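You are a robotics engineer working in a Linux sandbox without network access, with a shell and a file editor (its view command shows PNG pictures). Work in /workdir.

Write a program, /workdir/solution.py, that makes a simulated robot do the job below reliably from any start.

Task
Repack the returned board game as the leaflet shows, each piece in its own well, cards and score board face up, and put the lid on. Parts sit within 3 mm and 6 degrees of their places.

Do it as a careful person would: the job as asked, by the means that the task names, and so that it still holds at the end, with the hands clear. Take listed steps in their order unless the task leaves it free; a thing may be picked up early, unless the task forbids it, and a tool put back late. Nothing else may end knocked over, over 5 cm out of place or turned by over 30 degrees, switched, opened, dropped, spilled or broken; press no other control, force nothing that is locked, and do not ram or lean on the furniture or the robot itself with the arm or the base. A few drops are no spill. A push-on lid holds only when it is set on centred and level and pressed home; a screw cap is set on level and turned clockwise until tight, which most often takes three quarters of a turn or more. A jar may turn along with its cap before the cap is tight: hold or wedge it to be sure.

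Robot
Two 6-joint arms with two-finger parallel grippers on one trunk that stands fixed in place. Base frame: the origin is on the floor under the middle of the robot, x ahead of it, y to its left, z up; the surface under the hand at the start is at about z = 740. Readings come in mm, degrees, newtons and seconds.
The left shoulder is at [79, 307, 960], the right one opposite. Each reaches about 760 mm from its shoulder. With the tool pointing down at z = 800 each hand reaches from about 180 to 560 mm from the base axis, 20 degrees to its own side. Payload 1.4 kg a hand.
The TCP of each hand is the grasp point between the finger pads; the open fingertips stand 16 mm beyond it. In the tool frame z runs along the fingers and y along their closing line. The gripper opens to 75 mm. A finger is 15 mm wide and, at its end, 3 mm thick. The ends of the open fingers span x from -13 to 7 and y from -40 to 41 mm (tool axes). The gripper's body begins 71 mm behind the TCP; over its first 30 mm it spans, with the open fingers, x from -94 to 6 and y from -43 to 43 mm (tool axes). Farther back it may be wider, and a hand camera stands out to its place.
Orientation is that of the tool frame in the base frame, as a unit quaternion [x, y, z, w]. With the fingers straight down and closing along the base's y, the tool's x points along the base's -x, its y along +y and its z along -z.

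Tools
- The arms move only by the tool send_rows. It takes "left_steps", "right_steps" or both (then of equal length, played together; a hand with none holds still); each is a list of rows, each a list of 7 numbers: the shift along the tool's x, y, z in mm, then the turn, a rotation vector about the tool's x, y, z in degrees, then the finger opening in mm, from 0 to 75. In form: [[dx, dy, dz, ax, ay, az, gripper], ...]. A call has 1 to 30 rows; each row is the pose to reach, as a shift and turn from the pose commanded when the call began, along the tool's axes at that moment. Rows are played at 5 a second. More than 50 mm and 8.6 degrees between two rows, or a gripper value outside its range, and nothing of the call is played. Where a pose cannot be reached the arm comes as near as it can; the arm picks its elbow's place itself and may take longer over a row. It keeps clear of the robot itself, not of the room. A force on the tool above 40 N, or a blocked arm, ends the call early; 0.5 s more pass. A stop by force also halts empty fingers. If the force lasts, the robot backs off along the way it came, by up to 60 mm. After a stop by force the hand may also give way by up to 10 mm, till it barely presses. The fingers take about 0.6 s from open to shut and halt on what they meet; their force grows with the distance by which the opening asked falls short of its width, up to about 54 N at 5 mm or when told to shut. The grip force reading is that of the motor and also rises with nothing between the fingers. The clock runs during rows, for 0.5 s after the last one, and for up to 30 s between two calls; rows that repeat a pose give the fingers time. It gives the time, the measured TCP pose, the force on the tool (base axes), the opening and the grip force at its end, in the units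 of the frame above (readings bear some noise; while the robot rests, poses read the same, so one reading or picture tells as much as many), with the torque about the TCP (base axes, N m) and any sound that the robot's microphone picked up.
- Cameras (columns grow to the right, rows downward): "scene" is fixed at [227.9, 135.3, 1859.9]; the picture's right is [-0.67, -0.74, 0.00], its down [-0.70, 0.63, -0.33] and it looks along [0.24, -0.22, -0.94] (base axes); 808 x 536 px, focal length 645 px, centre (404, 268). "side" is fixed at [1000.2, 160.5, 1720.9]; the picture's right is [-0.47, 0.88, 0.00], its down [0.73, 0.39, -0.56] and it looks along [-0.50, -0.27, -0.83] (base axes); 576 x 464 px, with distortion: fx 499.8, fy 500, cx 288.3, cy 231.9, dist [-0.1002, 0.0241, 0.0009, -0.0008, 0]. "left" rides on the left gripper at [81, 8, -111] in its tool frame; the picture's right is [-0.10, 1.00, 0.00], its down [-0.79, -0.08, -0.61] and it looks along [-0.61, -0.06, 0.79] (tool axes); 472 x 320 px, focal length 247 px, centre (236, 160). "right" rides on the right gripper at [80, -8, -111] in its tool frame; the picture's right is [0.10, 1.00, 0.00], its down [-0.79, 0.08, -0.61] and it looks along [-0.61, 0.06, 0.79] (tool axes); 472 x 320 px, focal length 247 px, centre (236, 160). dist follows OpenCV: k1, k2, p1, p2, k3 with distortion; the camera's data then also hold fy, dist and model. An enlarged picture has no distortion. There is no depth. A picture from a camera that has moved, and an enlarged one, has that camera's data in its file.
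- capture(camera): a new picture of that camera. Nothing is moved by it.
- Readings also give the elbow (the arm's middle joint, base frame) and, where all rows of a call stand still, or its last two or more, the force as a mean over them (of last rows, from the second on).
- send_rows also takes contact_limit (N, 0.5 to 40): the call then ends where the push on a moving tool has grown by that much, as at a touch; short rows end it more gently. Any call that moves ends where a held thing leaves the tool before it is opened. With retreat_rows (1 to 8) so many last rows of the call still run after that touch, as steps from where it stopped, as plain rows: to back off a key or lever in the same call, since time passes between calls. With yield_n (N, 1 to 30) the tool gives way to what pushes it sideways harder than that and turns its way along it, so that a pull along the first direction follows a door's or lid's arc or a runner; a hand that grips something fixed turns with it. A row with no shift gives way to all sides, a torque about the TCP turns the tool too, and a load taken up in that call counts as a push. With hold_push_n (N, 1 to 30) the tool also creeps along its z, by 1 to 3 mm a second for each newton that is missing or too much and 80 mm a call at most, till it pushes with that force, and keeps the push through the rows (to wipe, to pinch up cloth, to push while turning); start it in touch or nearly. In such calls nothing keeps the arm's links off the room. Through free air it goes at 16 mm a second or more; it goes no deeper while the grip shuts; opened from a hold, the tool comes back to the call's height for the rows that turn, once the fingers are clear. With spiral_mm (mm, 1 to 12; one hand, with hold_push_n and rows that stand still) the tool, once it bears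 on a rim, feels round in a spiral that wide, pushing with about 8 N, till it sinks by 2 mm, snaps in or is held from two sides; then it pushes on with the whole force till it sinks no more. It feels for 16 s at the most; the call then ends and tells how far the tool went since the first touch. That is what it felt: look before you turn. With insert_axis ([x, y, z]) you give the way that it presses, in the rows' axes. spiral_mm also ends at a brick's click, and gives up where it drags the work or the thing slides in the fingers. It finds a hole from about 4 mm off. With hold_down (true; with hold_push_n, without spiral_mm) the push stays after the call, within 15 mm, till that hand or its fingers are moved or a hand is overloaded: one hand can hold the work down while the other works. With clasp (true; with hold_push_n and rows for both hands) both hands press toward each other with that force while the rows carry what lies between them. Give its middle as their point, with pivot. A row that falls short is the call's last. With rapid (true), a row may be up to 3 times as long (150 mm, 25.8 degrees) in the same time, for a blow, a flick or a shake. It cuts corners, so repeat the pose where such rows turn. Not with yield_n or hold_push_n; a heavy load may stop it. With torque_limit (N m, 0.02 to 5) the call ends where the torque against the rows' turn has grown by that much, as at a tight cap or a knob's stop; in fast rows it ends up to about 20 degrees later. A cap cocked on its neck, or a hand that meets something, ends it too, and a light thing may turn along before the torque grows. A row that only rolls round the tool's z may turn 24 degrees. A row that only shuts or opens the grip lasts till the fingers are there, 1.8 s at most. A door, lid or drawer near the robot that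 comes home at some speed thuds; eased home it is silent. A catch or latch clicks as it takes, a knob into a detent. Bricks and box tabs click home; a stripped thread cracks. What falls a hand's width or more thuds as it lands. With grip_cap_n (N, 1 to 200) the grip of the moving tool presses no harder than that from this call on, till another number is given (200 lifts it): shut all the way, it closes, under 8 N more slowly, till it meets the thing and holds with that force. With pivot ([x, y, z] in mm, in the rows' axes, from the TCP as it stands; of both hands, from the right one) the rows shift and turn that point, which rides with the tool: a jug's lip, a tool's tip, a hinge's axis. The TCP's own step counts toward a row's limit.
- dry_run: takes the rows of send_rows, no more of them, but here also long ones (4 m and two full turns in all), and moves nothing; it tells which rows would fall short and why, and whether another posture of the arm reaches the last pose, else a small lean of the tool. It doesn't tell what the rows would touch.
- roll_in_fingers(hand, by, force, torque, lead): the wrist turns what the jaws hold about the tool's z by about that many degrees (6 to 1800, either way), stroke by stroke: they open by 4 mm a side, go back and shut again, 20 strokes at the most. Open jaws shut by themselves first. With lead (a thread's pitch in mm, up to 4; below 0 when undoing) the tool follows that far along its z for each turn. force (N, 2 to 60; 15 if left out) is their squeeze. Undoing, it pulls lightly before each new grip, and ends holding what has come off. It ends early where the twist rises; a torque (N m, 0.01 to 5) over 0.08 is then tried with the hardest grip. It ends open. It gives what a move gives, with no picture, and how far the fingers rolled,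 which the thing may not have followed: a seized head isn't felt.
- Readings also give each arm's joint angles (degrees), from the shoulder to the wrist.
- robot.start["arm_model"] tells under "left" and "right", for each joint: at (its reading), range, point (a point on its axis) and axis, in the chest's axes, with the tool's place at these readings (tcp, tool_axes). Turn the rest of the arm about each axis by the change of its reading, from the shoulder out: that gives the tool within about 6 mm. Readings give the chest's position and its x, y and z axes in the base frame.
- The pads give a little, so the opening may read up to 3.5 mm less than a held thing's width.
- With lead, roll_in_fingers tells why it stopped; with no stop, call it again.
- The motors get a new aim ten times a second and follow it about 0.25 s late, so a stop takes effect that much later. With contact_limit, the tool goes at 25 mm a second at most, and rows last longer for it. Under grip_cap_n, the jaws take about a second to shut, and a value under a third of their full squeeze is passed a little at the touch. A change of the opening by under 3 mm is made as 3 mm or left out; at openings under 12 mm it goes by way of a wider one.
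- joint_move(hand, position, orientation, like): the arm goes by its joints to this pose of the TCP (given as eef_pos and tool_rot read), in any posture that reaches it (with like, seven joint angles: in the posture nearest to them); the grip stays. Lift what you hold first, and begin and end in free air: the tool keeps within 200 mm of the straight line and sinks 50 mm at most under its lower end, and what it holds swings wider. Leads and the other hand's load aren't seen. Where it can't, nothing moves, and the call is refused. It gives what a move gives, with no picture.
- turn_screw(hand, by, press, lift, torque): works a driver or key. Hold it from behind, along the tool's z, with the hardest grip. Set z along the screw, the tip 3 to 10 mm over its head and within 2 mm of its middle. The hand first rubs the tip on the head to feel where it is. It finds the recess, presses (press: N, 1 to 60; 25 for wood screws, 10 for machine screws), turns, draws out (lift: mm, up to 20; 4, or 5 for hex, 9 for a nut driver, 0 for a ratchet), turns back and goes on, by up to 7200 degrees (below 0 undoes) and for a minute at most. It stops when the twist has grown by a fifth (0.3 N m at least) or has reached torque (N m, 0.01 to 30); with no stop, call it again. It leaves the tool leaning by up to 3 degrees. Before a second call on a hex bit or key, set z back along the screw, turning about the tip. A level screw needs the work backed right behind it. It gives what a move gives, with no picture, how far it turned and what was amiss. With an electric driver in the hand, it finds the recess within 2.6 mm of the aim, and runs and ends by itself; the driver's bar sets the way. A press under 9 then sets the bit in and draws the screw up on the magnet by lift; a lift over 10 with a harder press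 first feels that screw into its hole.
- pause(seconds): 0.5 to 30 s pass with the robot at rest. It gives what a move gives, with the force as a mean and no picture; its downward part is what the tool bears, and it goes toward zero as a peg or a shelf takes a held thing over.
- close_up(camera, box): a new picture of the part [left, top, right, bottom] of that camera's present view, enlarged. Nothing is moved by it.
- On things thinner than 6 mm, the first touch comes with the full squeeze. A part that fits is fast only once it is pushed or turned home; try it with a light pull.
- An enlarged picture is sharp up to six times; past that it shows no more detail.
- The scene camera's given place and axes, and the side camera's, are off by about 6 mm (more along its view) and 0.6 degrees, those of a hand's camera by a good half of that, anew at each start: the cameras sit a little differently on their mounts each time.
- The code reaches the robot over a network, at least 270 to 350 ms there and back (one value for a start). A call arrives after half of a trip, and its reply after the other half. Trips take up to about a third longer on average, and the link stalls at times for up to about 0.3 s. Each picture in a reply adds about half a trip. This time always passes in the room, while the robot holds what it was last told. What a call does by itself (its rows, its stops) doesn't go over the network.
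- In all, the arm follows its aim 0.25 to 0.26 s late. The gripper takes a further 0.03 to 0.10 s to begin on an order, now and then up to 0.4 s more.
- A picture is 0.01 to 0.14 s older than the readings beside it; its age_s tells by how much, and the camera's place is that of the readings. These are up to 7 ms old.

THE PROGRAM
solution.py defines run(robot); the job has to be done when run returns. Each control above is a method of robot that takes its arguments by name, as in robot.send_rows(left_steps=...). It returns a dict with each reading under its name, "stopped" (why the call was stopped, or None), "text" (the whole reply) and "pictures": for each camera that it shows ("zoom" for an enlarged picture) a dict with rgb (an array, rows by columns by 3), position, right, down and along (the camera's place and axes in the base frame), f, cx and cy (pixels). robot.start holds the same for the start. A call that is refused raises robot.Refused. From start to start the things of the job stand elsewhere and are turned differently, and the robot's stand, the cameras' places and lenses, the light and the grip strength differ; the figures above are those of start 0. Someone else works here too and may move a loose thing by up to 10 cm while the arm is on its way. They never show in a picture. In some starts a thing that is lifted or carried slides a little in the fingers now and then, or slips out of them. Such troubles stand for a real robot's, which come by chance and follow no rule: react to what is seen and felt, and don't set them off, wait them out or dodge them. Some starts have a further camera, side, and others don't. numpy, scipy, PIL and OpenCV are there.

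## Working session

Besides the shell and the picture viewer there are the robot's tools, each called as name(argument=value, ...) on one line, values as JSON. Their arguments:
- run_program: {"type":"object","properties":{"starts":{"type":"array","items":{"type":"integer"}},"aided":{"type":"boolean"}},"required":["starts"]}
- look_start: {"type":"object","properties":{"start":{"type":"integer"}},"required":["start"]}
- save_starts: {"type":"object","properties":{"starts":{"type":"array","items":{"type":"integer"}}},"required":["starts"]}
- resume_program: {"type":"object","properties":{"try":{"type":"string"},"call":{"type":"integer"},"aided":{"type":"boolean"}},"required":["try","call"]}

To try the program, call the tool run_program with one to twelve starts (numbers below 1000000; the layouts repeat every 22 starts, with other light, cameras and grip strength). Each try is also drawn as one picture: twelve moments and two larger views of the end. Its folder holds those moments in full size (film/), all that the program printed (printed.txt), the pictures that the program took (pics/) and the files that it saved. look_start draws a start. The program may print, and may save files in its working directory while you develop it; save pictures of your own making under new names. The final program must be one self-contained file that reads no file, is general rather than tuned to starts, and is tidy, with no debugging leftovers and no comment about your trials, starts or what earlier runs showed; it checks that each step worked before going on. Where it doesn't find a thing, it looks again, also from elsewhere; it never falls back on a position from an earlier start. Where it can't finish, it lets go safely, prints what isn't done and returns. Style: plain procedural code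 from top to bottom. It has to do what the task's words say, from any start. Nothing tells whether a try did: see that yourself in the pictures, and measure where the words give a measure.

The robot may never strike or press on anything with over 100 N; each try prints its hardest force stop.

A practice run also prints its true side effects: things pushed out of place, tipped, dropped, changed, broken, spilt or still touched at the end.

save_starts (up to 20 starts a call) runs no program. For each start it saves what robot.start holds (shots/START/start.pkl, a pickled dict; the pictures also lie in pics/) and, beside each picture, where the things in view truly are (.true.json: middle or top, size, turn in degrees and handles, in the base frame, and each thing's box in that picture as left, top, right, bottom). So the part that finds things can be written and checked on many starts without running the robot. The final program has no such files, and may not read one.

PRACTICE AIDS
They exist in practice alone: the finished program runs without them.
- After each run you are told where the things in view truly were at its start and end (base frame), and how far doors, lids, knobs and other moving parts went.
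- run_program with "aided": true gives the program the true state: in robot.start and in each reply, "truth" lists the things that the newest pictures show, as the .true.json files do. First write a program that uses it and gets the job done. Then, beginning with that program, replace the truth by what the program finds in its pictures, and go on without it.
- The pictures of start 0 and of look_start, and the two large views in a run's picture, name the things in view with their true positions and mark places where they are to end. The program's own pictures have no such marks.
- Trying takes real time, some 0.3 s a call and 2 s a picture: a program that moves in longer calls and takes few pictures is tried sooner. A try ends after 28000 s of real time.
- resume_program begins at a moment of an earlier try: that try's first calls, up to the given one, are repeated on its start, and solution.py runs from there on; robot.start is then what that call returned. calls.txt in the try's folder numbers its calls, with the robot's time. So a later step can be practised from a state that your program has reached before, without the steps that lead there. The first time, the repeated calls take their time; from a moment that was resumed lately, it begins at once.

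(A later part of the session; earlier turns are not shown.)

```bash
cd /workdir; cat src/p6_search.py src/p7_plan.py
```

```text
# ---------------------------------------------------------------- finding the things

WORK_MIDDLE, WORK_HALF = np.array([505.0, 0]), np.array([350.0, 640])
TILTS = [turn(Z, way) @ turn(Y, tilt * DEG) @ turn(Z, -way) for tilt, count in ((0, 1), (18, 6), (36, 9)) for way in around(count)]
LOOKOUTS = (("left", 560, 280), ("left", 330, 330), ("right", 600, -330), ("right", 330, -300),
            ("left", 420, 20), ("right", 640, -20), ("left", 700, 420))


def lying_ways(thing, rest, place, fineness, coarsest=15 * DEG):
    """Poses of a thing at rest at a place, turned every way that makes a difference."""
    upright = abs(rest[2, 2]) > 0.99
    if upright and thing.round:
        return on_table(*place[:2]) @ rest[None]
    span = 2 * np.pi / (len(thing.turns) if upright else len(thing.turns) // len(EVERY_WAY))
    step = min(fineness / thing.size.max(), coarsest)
    return on_table(*place[:2]) @ turn(Z, around(int(span / step), span)) @ rest


def is_taken(w, place):
    """Whether a thing that has been found already stands at a place."""
    return any(gaps(np.r_[place[:2], pose[2, 3]], (pose, half)) < 4
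               for pose, half in solids_of(w, [thing for thing in w.things if not thing.holder]))


def best_match(w, view, thing, rest, near, reach):
    """The score and the pose of a thing at rest within reach of a pose."""
    if thing.size.max() > 100:
        poses = shift(*near[:3, 3]) @ turn(Z, np.arange(-8, 9, 2) * DEG) @ shift(*-near[:3, 3]) @ near
    else:
        poses = lying_ways(thing, rest, near[:3, 3], 6)
    return match(w, view, thing, poses, reach)[0]


def tipping(thing, pose, other):
    """The least angle by which a thing has to be tipped from one pose to lie as in another."""
    return np.arccos(np.clip(((pose @ thing.turns)[:, 2, :3] @ other[2, :3]).max(), -1, 1))


def rest_of(thing, pose):
    """The way of lying on the table that is most like a pose."""
    return min(thing.rests, key=lambda rest: tipping(thing, pose, rest))


def is_on_mat(thing, pose):
    rest = rest_of(thing, pose)
    return pose[2, 3] < TABLE + rest[2, 3] + 4 and tipping(thing, pose, rest) < 8 * DEG


def is_in_box(w, pose):
    return w.box.found and gaps(pose[:3, 3], (pose_of(w, w.box), w.box.size / 2 + (0, 0, 50))) < 0


def best_start(w, view, thing, starts, doubt, reach):
    """Takes a thing to be at that one of several poses from which most of its edges fit, and gives that fit's share."""
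    results = []
    for start in starts:
        suppose(w, thing, start, doubt, thing.holder)
        share = fit(w, view, thing, reach=reach, need=np.inf, surprise=3)
        results.append((thing.support * share ** 0.3, share, start))
    _, share, start = max(results, key=lambda result: result[0])
    suppose(w, thing, start, doubt, thing.holder)
    return share


def settle_on(w, view, thing, matches):
    """Takes a thing to lie at that one of some matched poses where its edges fit best, unless that is doubtful."""
    score = max(score for score, _ in matches)
    starts = [pose for other, pose in matches if other > score - 0.15]
    best_start(w, view, thing, starts[0] @ turn(Z, around(2)) if thing is w.box else starts, flat_spread(6, 3), 5)
    pose, large = pose_of(w, thing), thing.size.max() > 100
    suppose(w, thing, pose, flat_spread(20, 10))
    if fit(w, view, thing, reach=4 if large else 2.5, need=0.4) < (0.4 if large else 0.5):
        suppose(w, thing, pose, flat_spread(5, 4))
        thing.found = large or score > 0.75


def search(w, view, wanted):
    """Looks for things all over a picture, and takes a closer look at each likely place."""
    hints = [(score, thing, rest, pose) for thing in wanted for rest in thing.rests
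             for score, pose in match(w, view, thing, lying_ways(thing, rest, WORK_MIDDLE, 20), WORK_HALF, from_above=True)
             if score > 0.25]
    hints.sort(key=lambda hint: -hint[0] - hint[1].size.max() / 500)
    tried = []
    for _, thing, _, pose in hints:
        place = pose[:3, 3]
        if thing.found or is_taken(w, place) or any(thing is other and norm(place - at) < 12 for other, at in tried):
            continue
        large = thing.size.max() > 100
        rivals = {other.name: (other, near) for _, other, _, near in hints[::-1]
                  if not other.found and norm(near[:2, 3] - place[:2]) < 12 and (other.size.max() > 100) == large}
        tried += [(other, place) for other, _ in rivals.values()]
        close = take_close_view(w, view.camera, carry(pose, block(*thing.size)), 34)
        results = [(other, [best_match(w, close, other, rest, near, 14 if large else 24) for rest in other.rests])
                   for other, near in reversed(rivals.values())]
        winner, matches = max(results, key=lambda result: max(score for score, _ in result[1]))
        dbg("search", view.camera, thing.name, place, "->", winner.name, [(o.name, [round(s, 2) for s, _ in m]) for o, m in results])  #DBG
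        matches = [(score, pose) for score, pose in matches if score > (0.4 if large else 0.56) and not is_taken(w, pose[:3, 3])]
        if matches:
            settle_on(w, close, winner, matches)


def table_colours(w, points):
    """The colours that the last overview shows at points of the table, and whether it shows them."""
    pixels = project(w.overview, carry(inv(w.value["scene"]), np.c_[points, np.full(len(points), TABLE)]))
    return sample(w.overview, pixels[None])[0], in_sight(w.overview, pixels, [], 1)


def find_leaflet(w):
    """Marks off the leaflet's stand: the large pale patch at the far side of the table."""
    grid = np.stack(np.meshgrid(np.arange(620, 900, 5.0), np.arange(-560, 560, 5.0), indexing="ij"), -1)
    rgb, seen = table_colours(w, grid.reshape(-1, 2))
    paper = (likeness(w.overview, rgb, "grey") > 0.5) & seen
    for pose, half in solids_of(w, w.things):
        paper &= gaps(np.c_[grid.reshape(-1, 2), np.full(len(rgb), pose[2, 3])], (pose, half)) > 8
    paper = cv2.morphologyEx(paper.reshape(grid.shape[:2]).astype(np.uint8), cv2.MORPH_OPEN, np.ones((2, 2), np.uint8))
    count, labels, stats, _ = cv2.connectedComponentsWithStats(paper)
    w.leaflet = shift(870, 0, TABLE + 150), np.array([150.0, 400, 150])
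    if count > 1 and stats[1:, cv2.CC_STAT_AREA].max() > 300:
        sheet = labels == 1 + stats[1:, cv2.CC_STAT_AREA].argmax()
        front = grid[sheet.argmax(0), np.arange(sheet.shape[1])][sheet.any(0)]
        slants = np.tan(np.arange(-25, 26) * DEG)
        slant = slants[np.argmin([np.mean(x - x.min()) for x in front[:, 0] - slants[:, None] * front[:, 1]])]
        axes = turn(Z, -np.arctan(slant))
        local = front @ axes[:2, :2]
        edge = np.percentile(local[:, 0], 20)
        low, high = local[local[:, 0] < edge + 40, 1].min(), local[local[:, 0] < edge + 40, 1].max()
        w.leaflet = axes @ shift(edge + 146, (low + high) / 2, TABLE + 150), np.array([150, (high - low) / 2 + 8, 150])


def still_there(w, thing):
    """Whether a thing lies where it did; a closer look decides where the overview shows the colour of the mat."""
    pose, view = pose_of(w, thing), w.overview
    outline = project(view, carry(inv(w.value["scene"]) @ pose, thing.parts[0][0]))
    outline = outline[hull(outline)[0]]
    inside = np.vstack([outline.mean(0) + share * (outline - outline.mean(0)) for share in (0.3, 0.55, 0.8)])
    clear = in_sight(view, inside, hand_outlines(w, view), 4)
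    mat = (likeness(view, sample(view, inside[None]), "mat") * clear).mean()
    dbg("  there", thing.name, round(float(mat), 2)) if mat > (0.25 if thing.size.max() > 100 else 0.45) else None  #DBG
    if mat < (0.25 if thing.size.max() > 100 else 0.45):
        return True
    return fit(w, view_of(w, "scene", thing, 20), thing, reach=5, need=0.5) >= 0.5


def survey(w):
    """Parks the arms, checks that the loose things are where they were, and looks for those that are not."""
    for hand in HANDS:
        park(w, hand)
    w.overview = take_view(w, "scene")
    loose = [thing for thing in w.things if not thing.packed and not thing.holder]
    for thing in loose:
        thing.found = thing.found and still_there(w, thing)
        if thing.die and not thing.found:
            thing.lines = []
    search(w, w.overview, [thing for thing in loose if not thing.found and not thing.doubted])
    follow_box(w)
    if w.leaflet is None:
        find_leaflet(w)
    if not w.calibrated and w.box.found:
        calibrate(w)
    for piece in w.pieces:
        if w.box.found and not piece.found and pose_of(w, piece)[2, 3] > 0:
            search_near(w, piece, pose_of(w, piece)[:2, 3])
    for hand, x, y in LOOKOUTS:
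        if all(thing.found for thing in loose):
            break
        park(w, other_hand(hand))
        if go_and_see(w, hand, np.array([x, y, TABLE]), (400, 460)):
            search(w, take_view(w, hand), [thing for thing in loose if not thing.found])
    for piece in w.pieces:
        piece.doubted = False
        for base in (w.box, w.lid, w.pieces[-1]):
            if w.box.found and base.found and not base.packed and not piece.found:
                search_near(w, piece, pose_of(w, base)[:2, 3])


def other_hand(hand):
    return "left" if hand == "right" else "right"


def follow_box(w):
    """Keeps the packed pieces with the box."""
    for piece in w.pieces:
        if piece.packed:
            suppose(w, piece, nearest_turn(piece, pose_of(w, w.box) @ piece.seat, pose_of(w, piece)), spread(1, 2))


def is_seated(w, camera, piece):
    """Looks whether a piece lies in its well."""
    seat = nearest_turn(piece, piece.seat, inv(pose_of(w, w.box)) @ pose_of(w, piece))
    view = take_close_view(w, camera, carry(pose_of(w, w.box) @ seat, block(*piece.size)), 14)
    fit(w, view, w.box, need=0.5, surprise=5)
    suppose(w, piece, pose_of(w, w.box) @ seat, spread((1, 1, 0.7), (1, 1, 2)))
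    share = fit(w, view, piece, reach=3, need=0.52)
    piece.found = piece.packed = share >= 0.52 and is_in_well(w, piece)
    dbg("SEAT", piece.name, piece.packed, round(share, 2), (inv(pose_of(w, w.box)) @ pose_of(w, piece) - seat)[:3, 3])  #DBG
    return piece.packed


def is_in_well(w, piece):
    pose = inv(pose_of(w, w.box)) @ pose_of(w, piece)
    level = tipping(piece, pose, piece.seat) < min(5 * DEG, 5.6 / piece.size.max())
    return level and (np.abs(pose - piece.seat)[:3, 3] < (3, 3, 2)).all()


def look_from_new_side(w, point, sides):
    """Takes a hand's camera to see a point from another side than those in the list, and gives that hand."""
    options = []
    for hand in HANDS:
        tools, costs = viewpoints(w, hand, point, (200, 250, 330))
        eyes = (tools @ w.value[hand])[:, :3, 3]
        costs = costs + norm(eyes - point, axis=1) / 100 + w.arms[hand].parked + 3 * bool(held_by(w, hand))
        costs += sum(4 * ramp(norm(eyes - side, axis=1), 140, 40) for side in sides)
        options += [(cost, hand, tool, eye) for cost, tool, eye in zip(costs, tools, eyes)]
    if not options:
        return None
    _, hand, tool, eye = cheapest(*options)
    sides.append(eye)
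    take_over(w, hand)
    travel(w, hand, tool, 3)
    return hand


def is_explained(w, view, piece, pose):
    """Whether another piece shows a piece's colour where that would be in a picture."""
    to_camera = inv(camera_belief(w, view.camera)[0])
    pixel, own = project(view, (to_camera @ pose)[None, :3, 3]), piece.parts[0][1].replace("mint", "green")
    return any(outside(pixel, project(view, carry(to_camera @ pose_of(w, other), points)))[0] < 4
               for other in w.pieces if other.found and other is not piece for points, colour in other.parts + other.marks
               if colour and colour.replace("mint", "green") == own)


def search_near(w, piece, place):
    """Looks from close by for a piece that may lie anyhow about a place: in the box, or on another thing."""
    point, sides = np.r_[place, TABLE + INSERT_TOP], []
    by_box = norm(place - pose_of(w, w.box)[:2, 3]) < 150
    for _ in range(3):
        hand = look_from_new_side(w, point, sides)
        if not hand:
            return
        if by_box:
            see(w, hand, w.box)
            if is_seated(w, hand, piece):
                return
        view = take_view(w, hand)
        hints = [hint for rest in piece.rests for hint in
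                 match(w, view, piece, raised(lying_ways(piece, rest, place, 8), INSERT_TOP), 120, ground="any")]
        hints = [hint for hint in hints if hint[0] > 0.3 and not is_explained(w, view, piece, hint[1])]
        if not hints:
            continue
        score, pose = max(hints, key=lambda hint: hint[0])
        view = take_close_view(w, hand, carry(pose, block(*piece.size)), 18)
        level = np.concatenate([lying_ways(piece, rest, (0, 0), 8, 22 * DEG) for rest in piece.rests])
        level[:, :3, 3] = 0
        starts = [match(w, view, piece, shift(*pose[:3, 3]) @ tilt @ level, 14, True, ground="any")[0][1] for tilt in TILTS]
        share = best_start(w, view, piece, starts, spread(14, 12), 3.5)
        dbg("NEAR", piece.name, round(score, 2), round(share, 2), pose_of(w, piece)[:3, 3], pose_of(w, piece)[:3, 2])  #DBG
        if share >= 0.55:
            fit(w, view, piece, reach=3.5)
            hand = look_from_new_side(w, pose_of(w, piece)[:3, 3], sides)
            if hand and by_box:
                see(w, hand, w.box)
            if hand and follow(w, view_of(w, hand, piece, 18), piece):
                piece.packed = is_in_well(w, piece)
                dbg("NEAR", piece.name, piece.packed, pose_of(w, piece)[:3, 3], pose_of(w, piece)[:3, 2])  #DBG
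                return
        piece.found = False


# ---------------------------------------------------------------- measuring the robot's own errors

def calibrate(w):
    """Looks at the box from several postures of each arm, and at the fingertips."""
    views = []
    for hand in HANDS:
        middle = pose_of(w, w.box)[:3, 3] + (0, 0, 30)
        tools, cost = viewpoints(w, hand, middle, (270, 330, 400), (-18, 0, 18), 48)
        if not len(tools):
            continue
        joints = true_joints(w, hand, tools) * (2, 1, 1, 1, 1.5, 0.6)
        chosen = [int(np.argmin(cost))]
        while len(chosen) < 6:
            chosen.append(int(np.argmax(norm(joints[:, None] - joints[chosen], axis=2).min(1) - 0.4 * cost)))
        for k in chosen[:1] + sorted(chosen[1:], key=lambda k: joints[k, 5]):
            try:
                travel(w, hand, tools[k], 3)
            except Trouble:
                continue
            view = take_view(w, hand)
            score, start = best_match(w, view, w.box, np.eye(4), pose_of(w, w.box), 45)
            if score > 0.2 and fit(w, view, w.box, start, 7, 0.6) >= 0.6:
                views.append((view, w.arms[hand].lead))
        park(w, hand)
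    if len(views) < 4:
        w.box.found = False
        raise Trouble("the hands do not see the box where it was")
    # The first fits began far from the truth, so the same pictures are weighed once more.
    known = {thing.name: pose_of(w, thing) for thing in w.things if thing.found}
    w.cov = w.first_cov.copy()
    for thing in w.things:
        if thing.found:
            suppose(w, thing, known[thing.name], flat_spread(10, 3))
    for view, lead in views:
        note_joints(w, view.camera, view.joints)
        w.arms[view.camera].lead = lead
        fit(w, view, w.box, reach=5, need=0.6)
    for hand in HANDS:
        note_joints(w, hand, PARKED)
        measure_fingers(w, hand)
    fit(w, view_of(w, "scene", w.box, 20), w.box, reach=6, need=0.6)
    w.calibrated = True


def measure_fingers(w, hand):
    """Finds where the camera sits on the hand, from the fingertips in its pictures."""
    for y in (300, 200, 400):
        travel(w, hand, on_table(330, y * HANDS[hand]) @ shift(z=170) @ DOWN)
        shares = []
        for opening in (70, 30):
            set_fingers(w, hand, opening, 3)
            pieces = hand_pieces(w.arms[hand].width + 0.2)
            tips = new_thing(None, (40, 40, 40), list(zip(pieces, ("dark", "dark", None, None))), holder=hand)
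            view = take_close_view(w, hand, carry(tool_pose(w, hand), np.vstack(pieces[:2])), 8)
            shares.append(fit(w, view, tips, reach=9, need=0.7))
        if min(shares) >= 0.7:
            break
    park(w, hand)


# ---------------------------------------------------------------- planning grips

REACH_IN = np.array([0.0, 12, 30, 52, 75])
OPEN_TO_GRIP, OPEN_TO_RELEASE = 14.0, 6.0
SPOTS = np.array([(x, y) for x in range(250, 540, 40) for y in range(-400, 401, 40)], float)
# By how many degrees a piece may lean when it is let go on the mat.
LEANS, LEANS_AT_NEED = (0, -8, 8, -15, 15), (0, -8, 8, -15, 15, -25, 25, -40, 40)


def approach(tools, distances, upright=False):
    """For each tool pose, poses on the way to it: from straight above, or else half along the fingers."""
    back = np.array([0, 0, 1.0]) - (0 if upright else 1) * tools[..., :3, 2]
    ways = np.repeat(tools[..., None, :, :], len(distances), -3)
    ways[..., :3, 3] += (back / norm(back, axis=-1, keepdims=True))[..., None, :] * np.array(distances)[:, None]
    return ways


def best_way(w, hand, ways, opening, limits, extra=0.0, slack=0.0):
    """The least cost among ways of the tool, and that way's index.

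    Each limit gives solids, the least gap that the hand must keep from them, and a gap that is ample.
    A plan that is under way is given some mm of slack.
    """
    costs = strain(w, hand, ways, slack).max(1) + 2 * (1 + ways[:, 0, 2, 2]) + extra
    balls, best = hand_points(min(opening, 75)), (np.inf, 0)
    for k in np.argsort(costs):
        cost = costs[k]
        for solids, least, ample in limits:
            if cost < best[0]:
                gap = clearance(ways[k], balls, solids).min()
                cost += 2 * ramp(gap, ample, least) ** 2 if gap > least - slack else np.inf
        best = min(best, (cost, k))
    return best


def box_limits(w, box, but):
    """The limits for a hand that reaches into the box: the insert, the walls, and the pieces in their wells."""
    packed = [(box @ piece.seat, piece.size / 2) for piece in w.pieces if piece.packed and piece is not but]
    middle, half = w.box.solids[0]
    return [([(box @ shift(*middle), half)] + packed, 1, 1.5),
            ([(box @ shift(*middle), half) for middle, half in box_walls(12)], 1, 5)]


def opening_for(w, thing, pose, grip):
    return min(grip[1] + (OPEN_TO_RELEASE + 1 if is_in_box(w, pose) else OPEN_TO_GRIP), 75)


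def way_to_thing(w, hand, thing, pose, grip, like=None, slack=0.0):
    """The cost of a grip on a thing at rest at a pose, and the best way round to take it."""
    poses = pose @ thing.turns
    tools = poses @ grip[0]
    limits = [([TABLE_SOLID, (pose, thing.size / 2 - 1)], 1, 1.1), (obstacles(w, [thing])[1:], 3, 18)]
    if is_in_box(w, pose):
        limits = [limits[0], (limits[1][0], 1, 1.1), *box_limits(w, pose_of(w, w.box), thing)]
    slack = max(slack, min(thing.failures / 2, SLACK - 0.5))
    extra = 0 if like is None else np.nan_to_num(norm(true_joints(w, hand, tools) - like, axis=1))
    cost, k = best_way(w, hand, approach(tools, REACH_IN), opening_for(w, thing, pose, grip), limits, extra, slack)
    return cost, poses[k]


def way_to_rest(w, hand, piece, place, grip, leans=LEANS, slack=0.0):
    """The cost of putting a piece down at a place with a grip, its pose there, and the tool's."""
    best = (np.inf, place, None)
    for lean in leans:
        if abs(lean) / 4 < best[0]:
            leaning = grip[0] @ shift(*PAD) @ turn(Y, lean * DEG) @ shift(*-PAD)
            cost, pose = way_to_thing(w, hand, piece, place, (leaning, grip[1]), slack=slack)
            lift = TABLE - extent(piece, pose @ leaning @ inv(grip[0]))[0][2]
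            best = cheapest(best, (cost + abs(lean) / 4, pose, raised(pose @ leaning, lift)))
    return best


def way_to_seat(w, hand, piece, grip, box, slack=0.0):
    """The cost of putting a piece into a box with a grip, and the pose in the box at which to let it go."""
    seats, opening = piece.seat @ piece.turns, grip[1] + OPEN_TO_RELEASE
    balls = hand_points(opening)
    drops = np.maximum(0, INSERT_TOP + 2 - (carry(seats @ grip[0], balls[:, :3])[..., 2] - balls[:, 3]).min(1))
    seats[:, 2, 3] += drops
    tools = box @ seats @ grip[0]
    upright = -tools[:, 2, 2]
    fits = (upright > np.cos((26 + 4 * slack) * DEG)) & (extent(piece, piece.seat)[0][2] + drops < piece.rim - 2.5 + slack)
    # The camera should see the piece over the box's wall.
    corners, eyes = carry(seats, block(*piece.size)) + (0, 0, 10), (seats @ grip[0] @ w.value[hand])[:, None, :3, 3]
    crossings = corners + (eyes - corners) * np.maximum(BOX_TOP - corners[..., 2:], 0) / (eyes - corners)[..., 2:]
    hidden = (np.abs(crossings[..., :2]) > (BOX_X - WALL, BOX_Y - WALL)).any(-1).mean(-1)
    extra = np.where(fits, 12 * (1 - upright) + 3 * hidden, np.inf)
    limits = box_limits(w, box, piece)
    if norm((box - pose_of(w, w.box))[:3]) < 5:
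        limits.append((obstacles(w, [other for other in w.pieces if other.packed] + [piece, w.box]), 3, 18))
    cost, k = best_way(w, hand, approach(tools, REACH_IN[:4], True), opening, limits, extra, slack)
    return cost, seats[k]


def possible(options):
    """The options that can be done, cheapest first; each begins with its cost."""
    return sorted((option for option in options if np.isfinite(option[0])), key=lambda option: option[0])


def cheapest(*options):
    return min(options, key=lambda option: option[0])


def grips_on(w, piece):
    """The grips on a piece, with what they cost; in the box also those by the very fingertips.

    After failures the costs are shuffled, so that another grip gets its turn.
    """
    backs = (0, 3, 5.5) if is_in_box(w, pose_of(w, piece)) else (0,)
    chance = np.random.default_rng(piece.failures)
    return [(back / 3 + chance.uniform(0, np.clip(piece.failures - 1, 0, 2)), (pose @ shift(z=-back), width))
            for back in backs for pose, width in piece.grips]


def ways_in(w, piece, box):
    return possible((cost + way_to_seat(w, hand, piece, grip, box)[0], hand, grip)
                    for hand in HANDS for cost, grip in grips_on(w, piece))


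def direct_plan(w, piece, pose, entries):
    """The cost, the hand and the grip with which a piece best goes from a pose into its well."""
    best = (np.inf, None, None)
    for cost, hand, grip in entries:
        if cost < best[0]:
            best = cheapest(best, (cost + way_to_thing(w, hand, piece, pose, grip)[0], hand, grip))
    return best


def free_spots(w, thing, keep_clear=()):
    """Places on the mat with room for a thing, each with a cost that grows as the room shrinks."""
    points = np.c_[SPOTS, np.full(len(SPOTS), TABLE + 8)]
    solids = obstacles(w, [thing])[1:] + list(keep_clear)
    room = np.min([gaps(points, solid) for solid in solids], 0) - thing.size.max() / 2
    cost = np.where(room > 18, 2 * ramp(room, 70, 18) ** 2, np.inf) + norm(SPOTS - pose_of(w, thing)[:2, 3], axis=1) / 600
    return possible(zip(cost, SPOTS))


def resting_plans(w, piece, hand, grip, rest, keep_clear=(), leans=LEANS):
    """Where a hand could put a piece down with a grip: the cost and the pose, for the best few places."""
    tilts = np.degrees(np.arccos(np.clip(-(rest @ piece.turns @ grip[0])[:, 2, 2], -1, 1)))
    if tilts.min() > 60 + max(leans):
        return []
    spots = [(cost + abs(norm(spot - shoulder(hand)[:2]) - 360) / 120, spot) for cost, spot in free_spots(w, piece, keep_clear)]
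    return possible((cost + way[0], way[1]) for cost, spot in possible(spots)[:6]
                    for pose in lying_ways(piece, rest, spot, 0.5 * piece.size.max(), 45 * DEG)
                    for way in [way_to_rest(w, hand, piece, pose, grip, leans)])


def staging_plan(w, piece, entries, keep_clear=()):
    """The cost, the hand, the grip and the pose for setting a piece down where it is easily put into its well."""
    pose = pose_of(w, piece)
    picks = possible((cost + way_to_thing(w, hand, piece, pose, grip)[0], hand, grip)
                     for hand in HANDS for cost, grip in grips_on(w, piece))
    best = (np.inf, None, None, None)
    for wrong_way, rest in possible((12 * round(tipping(piece, rest, piece.seat) / (90 * DEG)), rest) for rest in piece.rests):
        for first, hand, grip in picks:
            if first + wrong_way >= best[0]:
                break
            for second, place in resting_plans(w, piece, hand, grip, rest, keep_clear)[:10]:
                if first + second + wrong_way < best[0]:
                    third = wrong_way or min(direct_plan(w, piece, place, entries)[0], 8)
                    best = cheapest(best, (first + second + third, hand, grip, place))
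    return best
```

```bash
cd /workdir; cat src/p9_box.py src/pz_run.py
```

```text
# ---------------------------------------------------------------- pulling the box within reach

WORK_PLACES = [(x, y) for x in (310, 340) for y in (0, 40, -40, 80, -80)]


def work_yaw(w):
    """The box is to stand across the robot's front, that way round which is nearer to how the lid lies."""
    if w.work_yaw is None:
        w.work_yaw = np.copysign(90 * DEG, yaw_of(pose_of(w, w.lid)))
    return w.work_yaw


def box_is_placed(w):
    pose, slack = pose_of(w, w.box), 25 if any(piece.packed for piece in w.pieces) else 10
    return (abs(pose[0, 3] - 325) < 15 + slack and abs(pose[1, 3]) < 80 + slack
            and abs(wrapped(yaw_of(pose) - work_yaw(w))) < 0.6 * slack * DEG)


def box_ways(w):
    """Ways of the box to a work place, each with its cost and the pieces that stand in it."""
    start = pose_of(w, w.box)
    spin = wrapped(work_yaw(w) - yaw_of(start))
    fixed = solids_of(w, [w.lid]) + [w.leaflet]
    options = []
    for spin in [spin] + [spin - np.copysign(2 * np.pi, spin)] * int(abs(spin) > 110 * DEG):
        for x, y in WORK_PLACES:
            for timing in TIMINGS:
                way = ground_way(start, np.array([x, y]), spin, timing)
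                blockers = [piece for piece in w.pieces
                            if not piece.packed and is_hit(w.box, way, solids_of(w, [piece]), 13)]
                cost = 3 * len(blockers) + 20 * is_hit(w.box, way, fixed, 8) + abs(spin) / 2
                options.append((cost + (x - 310) / 30 + (y / 60) ** 2 + 0.1 * TIMINGS.index(timing), way, blockers))
    return possible(options)


def place_box(w):
    """Takes the box one step towards a place that both hands reach well."""
    for cost, way, blockers in box_ways(w)[:25]:
        dbg("BOX", round(cost, 1), way[-1][:2, 3], [b.name for b in blockers])  #DBG
        if blockers:
            swept = [(raised(pose, 20), w.box.size / 2 + 8) for pose in way[::-5]]
            for piece in blockers:
                if set_aside(w, piece, ways_in(w, piece, way[-1]), swept):
                    return
            return make_room(w, blockers[0], swept)
        if drag(w, w.box, [way], [grip for grip, _ in w.box.grips], 20):
            return
    make_room(w, w.box)


# ---------------------------------------------------------------- the lid

SQUEEZE, HOOK_DEPTH, COCK_X, COCK_Y = 15.0, 13.0, 17.0, 19.0
BEND = np.array([0.3, 0.1, 0.1, 0.4, 1.2, 0.6]) * DEG
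LID_HALF_HEIGHT, LID_GYRATION = LID_SIZE[2] / 2, 125.0
LID_TIMINGS = TIMINGS[:2] + [((0.4, 1), (0, 0.6), (0, 1))]


def clasp_tip(hand):
    """The outer edge of the inner fingertip, with which a wide open hand bears on the lid's side."""
    return np.array([1, -40.4 * HANDS[hand], 16])


def clasp_grip(w, hand, tilt, gap):
    """The tool's pose in the lid's frame, with its fingertip a gap away from the lid's side."""
    side = HANDS[hand]
    return (turn(Z, 90 * DEG - work_yaw(w)) @ shift(side * (LID_SIZE[0] / 2 + gap), 0, 8) @ turn(Y, 10 * DEG * side)
            @ turn(Z, -90 * DEG) @ turn(Y, -tilt * DEG) @ DOWN @ shift(*-clasp_tip(hand)))


def clasp_plan(w, lid):
    """The cost of lifting the lid from a pose onto the box between both hands, and each hand's tilt."""
    seat = pose_of(w, w.box) @ w.lid.seat
    poses = np.array([lid, raised(lid, 90), raised(seat, 70), seat])
    total, tilts = 0, {}
    for hand in HANDS:
        options = []
        for tilt in (12, 0, 22):
            tools = np.concatenate([poses @ clasp_grip(w, hand, tilt, gap) for gap in (18, -SQUEEZE)])
            cost = strain(w, hand, tools).max() + 0.02 * abs(tilt - 12)
            if np.isfinite(cost) and clearance(tools[:2], hand_points(75), solids_of(w, [w.box]) + [w.leaflet]).min() > 8:
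                options.append((cost, tilt))
        cost, tilts[hand] = min(options, default=(np.inf, 0))
        total += cost
    return total, tilts


def shove_lid(w, spin):
    """Turns the lid by shoving a side near its end with the shut fingers, and tells whether it could."""
    start, options = pose_of(w, w.lid), []
    fingers = np.array([pose @ shift(z=-6) for pose, _ in grips(0, [(yaw, 0) for yaw in range(0, 360, 20)], (0, 20, 35, 50))])
    for quarter, most in product(range(4), (40 * DEG, 22 * DEG)):
        side, (depth, length) = turn(Z, quarter * 90 * DEG), np.roll(LID_SIZE[:2] / 2, quarter)
        lever, angle = -np.sign(spin) * (length - 16), np.clip(spin, -most, most)
        pivot = start @ side @ shift(y=-LID_GYRATION ** 2 / lever)
        way = pivot @ turn(Z, np.linspace(0, angle + np.copysign(2 * DEG, spin), 50)) @ inv(pivot) @ start
        tools = side @ shift(-depth - 10, lever) @ fingers
        tools = tools[clearance(tools, hand_points(0), [(np.eye(4), LID_SIZE / 2)]) > 3]
        x, y = way[-1][:2, 3]
        if 330 < x < max(660, start[0, 3]) and abs(y) < 520 and not is_hit(w.lid, way, obstacles(w, [w.lid])[1:], 25):
            options.append((np.hypot(x - 500, y / 2) / 100 + 6 * abs(spin - angle), way, tools))
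    return any(drag(w, w.lid, [way], tools, 0) for _, way, tools in possible(options))


def bring_lid(w):
    """Takes the lid one step towards a place where both hands can lift it, even if it ends a little askew.

    If it has to turn much and there is no room for that, it is first pulled into the open.
    """
    start = pose_of(w, w.lid)
    spin = wrapped(work_yaw(w) - yaw_of(start))
    if abs(spin) < 12 * DEG:
        places = [(sum(min(clasp_plan(w, on_table(x + 10, y, work_yaw(w) + askew * DEG) @ w.lid.rests[0])[0], 5)
                       for askew in (-7, 7)), (x, y)) for x, y in product(range(340, 581, 30), range(-260, 261, 40))]
    elif shove_lid(w, spin):
        return
    else:
        places = [(np.hypot(x - 490, abs(y) - 350) / 100, (x, y)) for x, y in product(range(430, 581, 30), range(-420, 421, 70))]
    places = possible((cost + norm(place - start[:2, 3]) / 500, np.array(place)) for cost, place in places
                      if cost < 10 and norm(place - start[:2, 3]) > 50)
    ways = (ground_way(start, place, spin * (abs(spin) < 12 * DEG), timing) for _, place in places for timing in LID_TIMINGS)
    ways = list(islice((way for way in ways if not is_hit(w.lid, way, obstacles(w, [w.lid])[1:], 16)), 12))
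    if not (drag(w, w.lid, ways, top_grips(w.lid), 75, PUSH) or drag_nearer(w, w.lid)):
        raise Trouble("no hand can pull the lid within reach")


def pair_pose(w):
    """A frame between the two fingertips that clasp the lid."""
    left, right = (tool_pose(w, hand) @ shift(*clasp_tip(hand)) for hand in HANDS)
    across = (left - right)[:3, 3]
    ahead = np.cross(across, (left + right)[:3, 2])
    axes = np.stack([across, ahead, np.cross(across, ahead)], 1)
    pose = shift(*(left + right)[:3, 3] / 2)
    pose[:3, :3] = axes / norm(axes, axis=0)
    return pose


def move_lid(w, goals, pace):
    """Carries the clasped lid through poses."""
    start, held = pose_of(w, w.lid), inv(pair_pose(w)) @ pose_of(w, w.lid)
    way = [start]
    for goal in goals:
        way += between(way[-1], goal, pace, pace / 2)
    lead(w, {hand: [pose @ inv(start) @ tool_pose(w, hand) for pose in way[1:]] for hand in HANDS}, 2, True)
    suppose(w, w.lid, pair_pose(w) @ held, spread(1 + 0.02 * pace * len(way), 0.5 + 0.04 * len(way)))
    for hand in HANDS:
        at = w.index[hand + " bend"]
        w.cov[at, at] += np.diag((BEND / 3) ** 2)


def see_lid(w):
    """Looks with all cameras at the box and the clasped lid, which may have swung between the fingertips."""
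    views = [view_of(w, "scene", w.lid, 15)] + [take_view(w, hand) for hand in HANDS]
    swings = pose_of(w, w.lid) @ shift(z=8) @ turn(X, np.array([0, -5, 5, -11, 11]) * DEG) @ shift(z=-8)
    loosen(w, w.lid, spread(0, (0, 2, 0)))

    def share_at(pose):
        w.value["lid"] = pose
        return sum(fit(w, view, w.lid, reach=5, need=np.inf, surprise=7) for view in views)

    w.value["lid"] = swings[0] if share_at(swings[0]) > 2.1 else max(swings, key=share_at)
    seen = 0
    for view in views:
        seen += fit(w, view, w.lid, reach=5, need=0.35, surprise=7) >= 0.35
        fit(w, view, w.box, reach=3, need=0.6, surprise=5)
    if seen < 2:
        raise Trouble("the lid is not where it should be")
    off = as_step(inv(pose_of(w, w.box) @ w.lid.seat) @ pose_of(w, w.lid)) / spread(1, 1)  #DBG
    dbg("LID", off, [w.arms[h].force.tolist() for h in HANDS], *[w.value[h + " bend"] / DEG for h in HANDS])  #DBG


def clasp_lid(w, tilts):
    for hand in HANDS:
        w.arms[hand].opening = 75.0
        rise(w, hand)
        travel(w, hand, raised(pose_of(w, w.lid) @ clasp_grip(w, hand, tilts[hand], 18), 75))
        locate(w, hand, w.lid)
    for hand in HANDS:
        tip = shift(*clasp_tip(hand))
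        for gap, height in ((14, 12), (6, 0)):
            goal = raised(pose_of(w, w.lid) @ clasp_grip(w, hand, tilts[hand], gap), height)
            close_in(w, hand, tip, goal @ tip, 1.5, 1, pace=8)
            if height:
                see(w, hand, w.lid)
    lead(w, {hand: [pose_of(w, w.lid) @ clasp_grip(w, hand, tilts[hand], gap) for gap in np.linspace(5, -SQUEEZE, 10)]
             for hand in HANDS}, 2)
    w.clasped = True
    for hand in HANDS:
        forget(w, hand + " bend", BEND)
    loosen(w, w.lid, flat_spread(3, 1))
    see_lid(w)


def unclasp_lid(w):
    """Moves the hands apart and up."""
    outward = pair_pose(w)[:3, 0]
    w.clasped = False
    for hand in HANDS:
        forget(w, hand + " bend")
        w.value[hand + " bend"][:] = 0
    for move in (lambda side: shift(*outward * side * 14), lambda side: shift(z=70)):
        lead(w, {hand: between(tool_pose(w, hand), move(side) @ tool_pose(w, hand), 4, 2) for hand, side in HANDS.items()})


def cocked(w, aside, depth, rises):
    """The lid's pose with its near left corner lowest: aside from the box's corner along x and y,
    a depth below the rim, and with the next corners along x and y higher by the rises."""
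    corner = np.sign(pose_of(w, w.box)[:2, :2].T @ (-1, 1))
    inside, outside = corner * (LID_SIZE[:2] / 2 - WALL), corner * (np.array([BOX_X, BOX_Y]) + aside)
    tilt = turn(Y, rises[0] / 2 / inside[0]) @ turn(X, -rises[1] / 2 / inside[1])
    return pose_of(w, w.box) @ shift(*outside, BOX_TOP - depth) @ tilt @ shift(*-inside, LID_HALF_HEIGHT)


def hook_lid_on(w, gap):
    """Hooks one corner of the lid over the box. Then draws it against the left wall and lowers its right end,
    and draws it against the near wall and lowers its far side."""
    for depth, pace in ((-20, 8), (-6, 2), (3, 2), (HOOK_DEPTH, 2)):
        see_lid(w)
        move_lid(w, [cocked(w, gap, depth, (COCK_X, COCK_Y))], pace)
    for steps in ([((-2, gap), (COCK_X, COCK_Y)), ((-3.5, gap), (0, COCK_Y))], [((1, -2), (0, COCK_Y)), ((1, -4), (0, 0))]):
        see_lid(w)
        loosen(w, w.box, flat_spread(4, 1))
        move_lid(w, [cocked(w, aside, HOOK_DEPTH, rises) for aside, rises in steps], 1)
    for _ in range(3):
        see_lid(w)
        height, lean = lid_height(w)
        if height < 5 or height + 100 * lean > LID_SIZE[2] - WALL - 2:
            break
        lid = pose_of(w, w.lid)
        move_lid(w, [on_table(*lid[:2, 3], yaw_of(lid)) @ raised(w.lid.seat, max(height - 12, 1))], 2)
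    if height >= 15:
        raise Trouble("the lid does not go over the box")


def lid_height(w):
    """How high the lid is above its seat, and how far it leans."""
    lid = pose_of(w, w.lid)
    return lid[2, 3] - TABLE - w.lid.seat[2, 3], np.arccos(min(lid[2, 2], 1))


def lift_lid_on(w, tilts):
    """Lifts the lid between both hands and sets it on the box; if it does not go on, it is laid down again."""
    for hand in HANDS:
        park(w, hand)
    see(w, "scene", w.box, 20)
    clasp_lid(w, tilts)
    lying = pose_of(w, w.lid)
    lifted = raised(lying, TABLE + CARRY_HEIGHT + 10 + LID_HALF_HEIGHT - lying[2, 3])
    try:
        for _ in range(2):
            move_lid(w, [lifted], 6)
        hook_lid_on(w, 3 + w.lid.tries / 3)
    except Trouble:
        move_lid(w, [raised(pose_of(w, w.lid), lifted[2, 3] - pose_of(w, w.lid)[2, 3]), lifted, raised(lying, 12)], 6)
        move_lid(w, [raised(lying, -2)], 2)
        raise
    unclasp_lid(w)
    suppose(w, w.lid, pose_of(w, w.lid), spread((1, 1, 5), 1.5))


def press_lid(w):
    """Presses the lid home with two fingertips, and looks whether it is."""
    lid = pose_of(w, w.lid)
    plans = [(*best_way(w, hand, approach(lid @ np.array(top_grips(w.lid)), REACH_IN), 75, [(obstacles(w, w.things), 3, 18)]), hand)
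             for hand in HANDS]
    _, k, hand = min(plans)
    grip = top_grips(w.lid)[k]
    take_over(w, hand)
    travel(w, hand, approach(lid @ grip, REACH_IN)[-1])
    see(w, hand, w.lid)
    lid = pose_of(w, w.lid)
    home = on_table(*lid[:2, 3], yaw_of(lid)) @ w.lid.seat
    close_in(w, hand, np.eye(4), raised(lid @ grip, 2), 2, 2, pace=8)
    tool = tool_pose(w, hand)
    lead(w, {hand: between(tool, raised(home @ grip, -10), 2, 2)}, 4)
    dbg("PRESS", w.arms[hand].force, (tool - tool_pose(w, hand))[:3, 3])  #DBG
    slide(w, hand, approach(tool, REACH_IN)[-1], 8)
    suppose(w, w.lid, home, spread((2, 2, 4), 1.5))
    see(w, hand, w.lid)
    park(w, hand)
    see(w, "scene", w.lid, 20)
    height, lean = lid_height(w)
    dbg("HOME", height, lean / DEG)  #DBG
    w.lid.packed = abs(height) < 2.5 and lean < 1.2 * DEG


def check_board(w):
    """Looks from above, with the hands out of the way, whether the score board lies within its fence."""
    board = w.pieces[-1]
    for hand in HANDS:
        park(w, hand)
    see(w, "scene", w.box, 20)
    seat, view = pose_of(w, board), view_of(w, "scene", board, 15)
    best_start(w, view, board, [seat @ shift(x) for x in (0, -3, 3, -6, 6)], spread((1.5, 1.5, 2), 0.7), 2)
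    if fit(w, view, board) < 0.45 or norm((pose_of(w, board) - seat)[:2, 3]) > 2.8:
        board.packed = board.found = False
        raise Trouble("the score board does not lie within its fence")
    dbg("BOARD", (pose_of(w, board) - seat)[:3, 3])  #DBG


def close_box(w):
    """Takes the lid one step towards its place on the box."""
    if is_in_box(w, pose_of(w, w.lid)) and lid_height(w)[0] < 15:
        return press_lid(w)
    if not is_in_box(w, pose_of(w, w.lid)):
        check_board(w)
    cost, tilts = clasp_plan(w, pose_of(w, w.lid))
    dbg("CLASP", round(cost, 1), tilts, pose_of(w, w.lid)[:3, 3], yaw_of(pose_of(w, w.lid)) / DEG)  #DBG
    if cost > 1 + w.lid.tries / 2:
        return bring_lid(w)
    lift_lid_on(w, tilts)
    press_lid(w)


# ---------------------------------------------------------------- the job

def free_hands(w):
    """Opens the hands, unless they still hold a piece."""
    if w.clasped:
        unclasp_lid(w)
        w.lid.found = False
    for hand, arm in w.arms.items():
        if arm.opening == 0:
            set_fingers(w, hand, 0, 2)
        piece = held_by(w, hand)
        if piece and arm.width < piece.width / 2:
            suppose(w, piece, pose_of(w, piece), spread(5, 5))
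            piece.found = False
        if arm.opening == 0 and not held_by(w, hand):
            set_fingers(w, hand, arm.width + 10, 2)


def next_thing(w):
    """The thing whose turn it is."""
    if w.box.found and not box_is_placed(w):
        return w.box
    return next(thing for thing in w.pieces + [w.lid] if not thing.packed)


def next_step(w):
    """Does the first thing that is still to do."""
    for piece in w.pieces:
        if piece.holder:
            return lay_down(w, piece)
    missing = [thing.name for thing in w.things if not thing.found]
    if missing:
        raise Trouble("not found: " + ", ".join(missing))
    thing = next_thing(w)
    thing.tries += 1
    if thing is w.box:
        return place_box(w)
    if thing is w.lid:
        return close_box(w)
    if thing is w.pieces[-1]:
        inspect(w, w.pieces[:-1])
    pack(w, thing)


def finish(w):
    """Puts down what is still held and takes the hands away."""
    for hand in HANDS:
        for _ in range(3):
            with suppress(Trouble):
                free_hands(w)
                if held_by(w, hand):
                    lay_down(w, held_by(w, hand))
                park(w, hand)
                break


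def run(robot):
    robot = _Count(robot)  #DBG
    w = new_world(robot)
    look_round = True
    look_round = dbg_load(w)  #DBG
    while not w.lid.packed and all(thing.failures < 7 and thing.tries < 14 for thing in w.things):
        try:
            if look_round:
                free_hands(w)
                survey(w)
                dbg_state(w)  #DBG
            look_round = False
            dbg_save(w)  #DBG
            next_step(w)
        except Trouble as trouble:
            print("Trouble: %s." % trouble)
            dbg("TROUBLE", trouble)  #DBG
            next_thing(w).failures += 1
            next_thing(w).failures += 2 * ("not found" in str(trouble))  #DBG
            look_round = True
    finish(w)
    left = [thing.name for thing in w.pieces + [w.lid] if not thing.packed]
    print("Not done: %s." % ", ".join(left) if left else "The game is packed and its lid is on.")
```

```bash
cd /workdir; cat dev/log.sh dev/st.py; grep -n "TROUBLE\|PACK\|STAGE\|DRAG\|== state\|BOX " runs/044_start38/log.txt | tail -70
```

```text
# usage: log.sh run[_start] [grep -v pattern]
r=${1%%_*}; s=${1#*_}; [ "$s" = "$1" ] && s='*'
f=$(ls -d /workdir/runs/$(printf %03d $r)_start$s | head -1)/log.txt
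sed -n '/^leaflet\|^== state/,$p' $f | grep -v '^search\|^    [a-z]\|^left off\|^right off\|^leaflet' | grep -v "${2:-@@@}" | sed 's/  */ /g; s/\[ /[/g; s/ \]/]/g; s/\([0-9]\.[0-9][0-9]\)[0-9]*/\1/g' | cut -c1-150
import sys,pickle,glob; sys.path[:0]=['/workdir','/workdir/dev']
import solution as S; from solution import *
S._D.save=False
def state(run,n):
    r,_,s=run.partition('_'); d=glob.glob('/workdir/runs/%03d_start%s'%(int(r),s or '*'))[0]
    w=new_world(Record(start=pickle.load(open(d+'/state/start.pkl','rb')))); S._D.resume=(d,n); dbg_load(w); return w
def piece(w,name): return [t for t in w.things if t.name.startswith(name)][0]
72:== state 61
73:BOX 3.5 [310.   0.] ['blue pawn'] t=113/64
74:STAGE blue pawn 0.6 left [410. 280. 756.] t=113/65
89:== state 81
90:BOX 0.5 [310.   0.] [] t=151/87
91:DRAG box right 50 [454.05 -34.03] [310.   0.] -90 [60. 74. 48.] 180 0.0 t=151/87
97:DRAGGED True [312.11   0.33] -90 t=190/104
98:== state 97
99:PACK orange cards 0.0 left 0.0 t=190/104
127:== state 127
128:PACK purple cards 1.0 left 20.0 t=232/127
153:== state 157
154:PACK tub 2.6 left 20.0 t=272/146
185:== state 194
186:PACK timer inf None None t=320/171
187:STAGE timer 1.9 left [410. 400. 751.] t=320/173
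205:== state 217
206:PACK timer 0.2 left 10.0 t=362/192
234:== state 251
235:PACK first die inf None None t=410/215
236:STAGE first die inf None None t=410/215
237:STAGE green pawn 10.0 left [410. 200. 756.] t=410/217
252:== state 271
253:PACK first die inf None None t=445/232
254:STAGE first die inf None None t=445/232
255:TROUBLE no hand can grip the first die t=445/235
277:== state 281
278:PACK first die inf None None t=467/244
279:STAGE first die inf None None t=467/244
280:DRAG first die left 50 [755.95 174.88] [667.37 190.81] 49 [-3.93 10.52 13.27] -69 54.0 t=467/246
288:TROUBLE a way leads out of reach t=476/250
305:== state 291
306:PACK first die inf None None t=485/254
307:STAGE first die inf None None t=485/254
308:TROUBLE no hand can grip the first die t=485/255
330:== state 298
331:PACK first die inf None None t=500/262
332:STAGE first die inf None None t=500/262
333:TROUBLE no hand can grip the first die t=500/265
358:== state 311
359:PACK first die inf None None t=528/278
360:STAGE first die inf None None t=528/278
361:TROUBLE no hand can grip the first die t=528/278
383:== state 319
384:PACK first die inf None None t=546/286
385:STAGE first die inf None None t=546/286
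386:TROUBLE no hand can grip the first die t=546/287
417:== state 335
418:PACK first die inf None None t=577/302
419:STAGE first die inf None None t=577/302
420:TROUBLE no hand can grip the first die t=577/303
```

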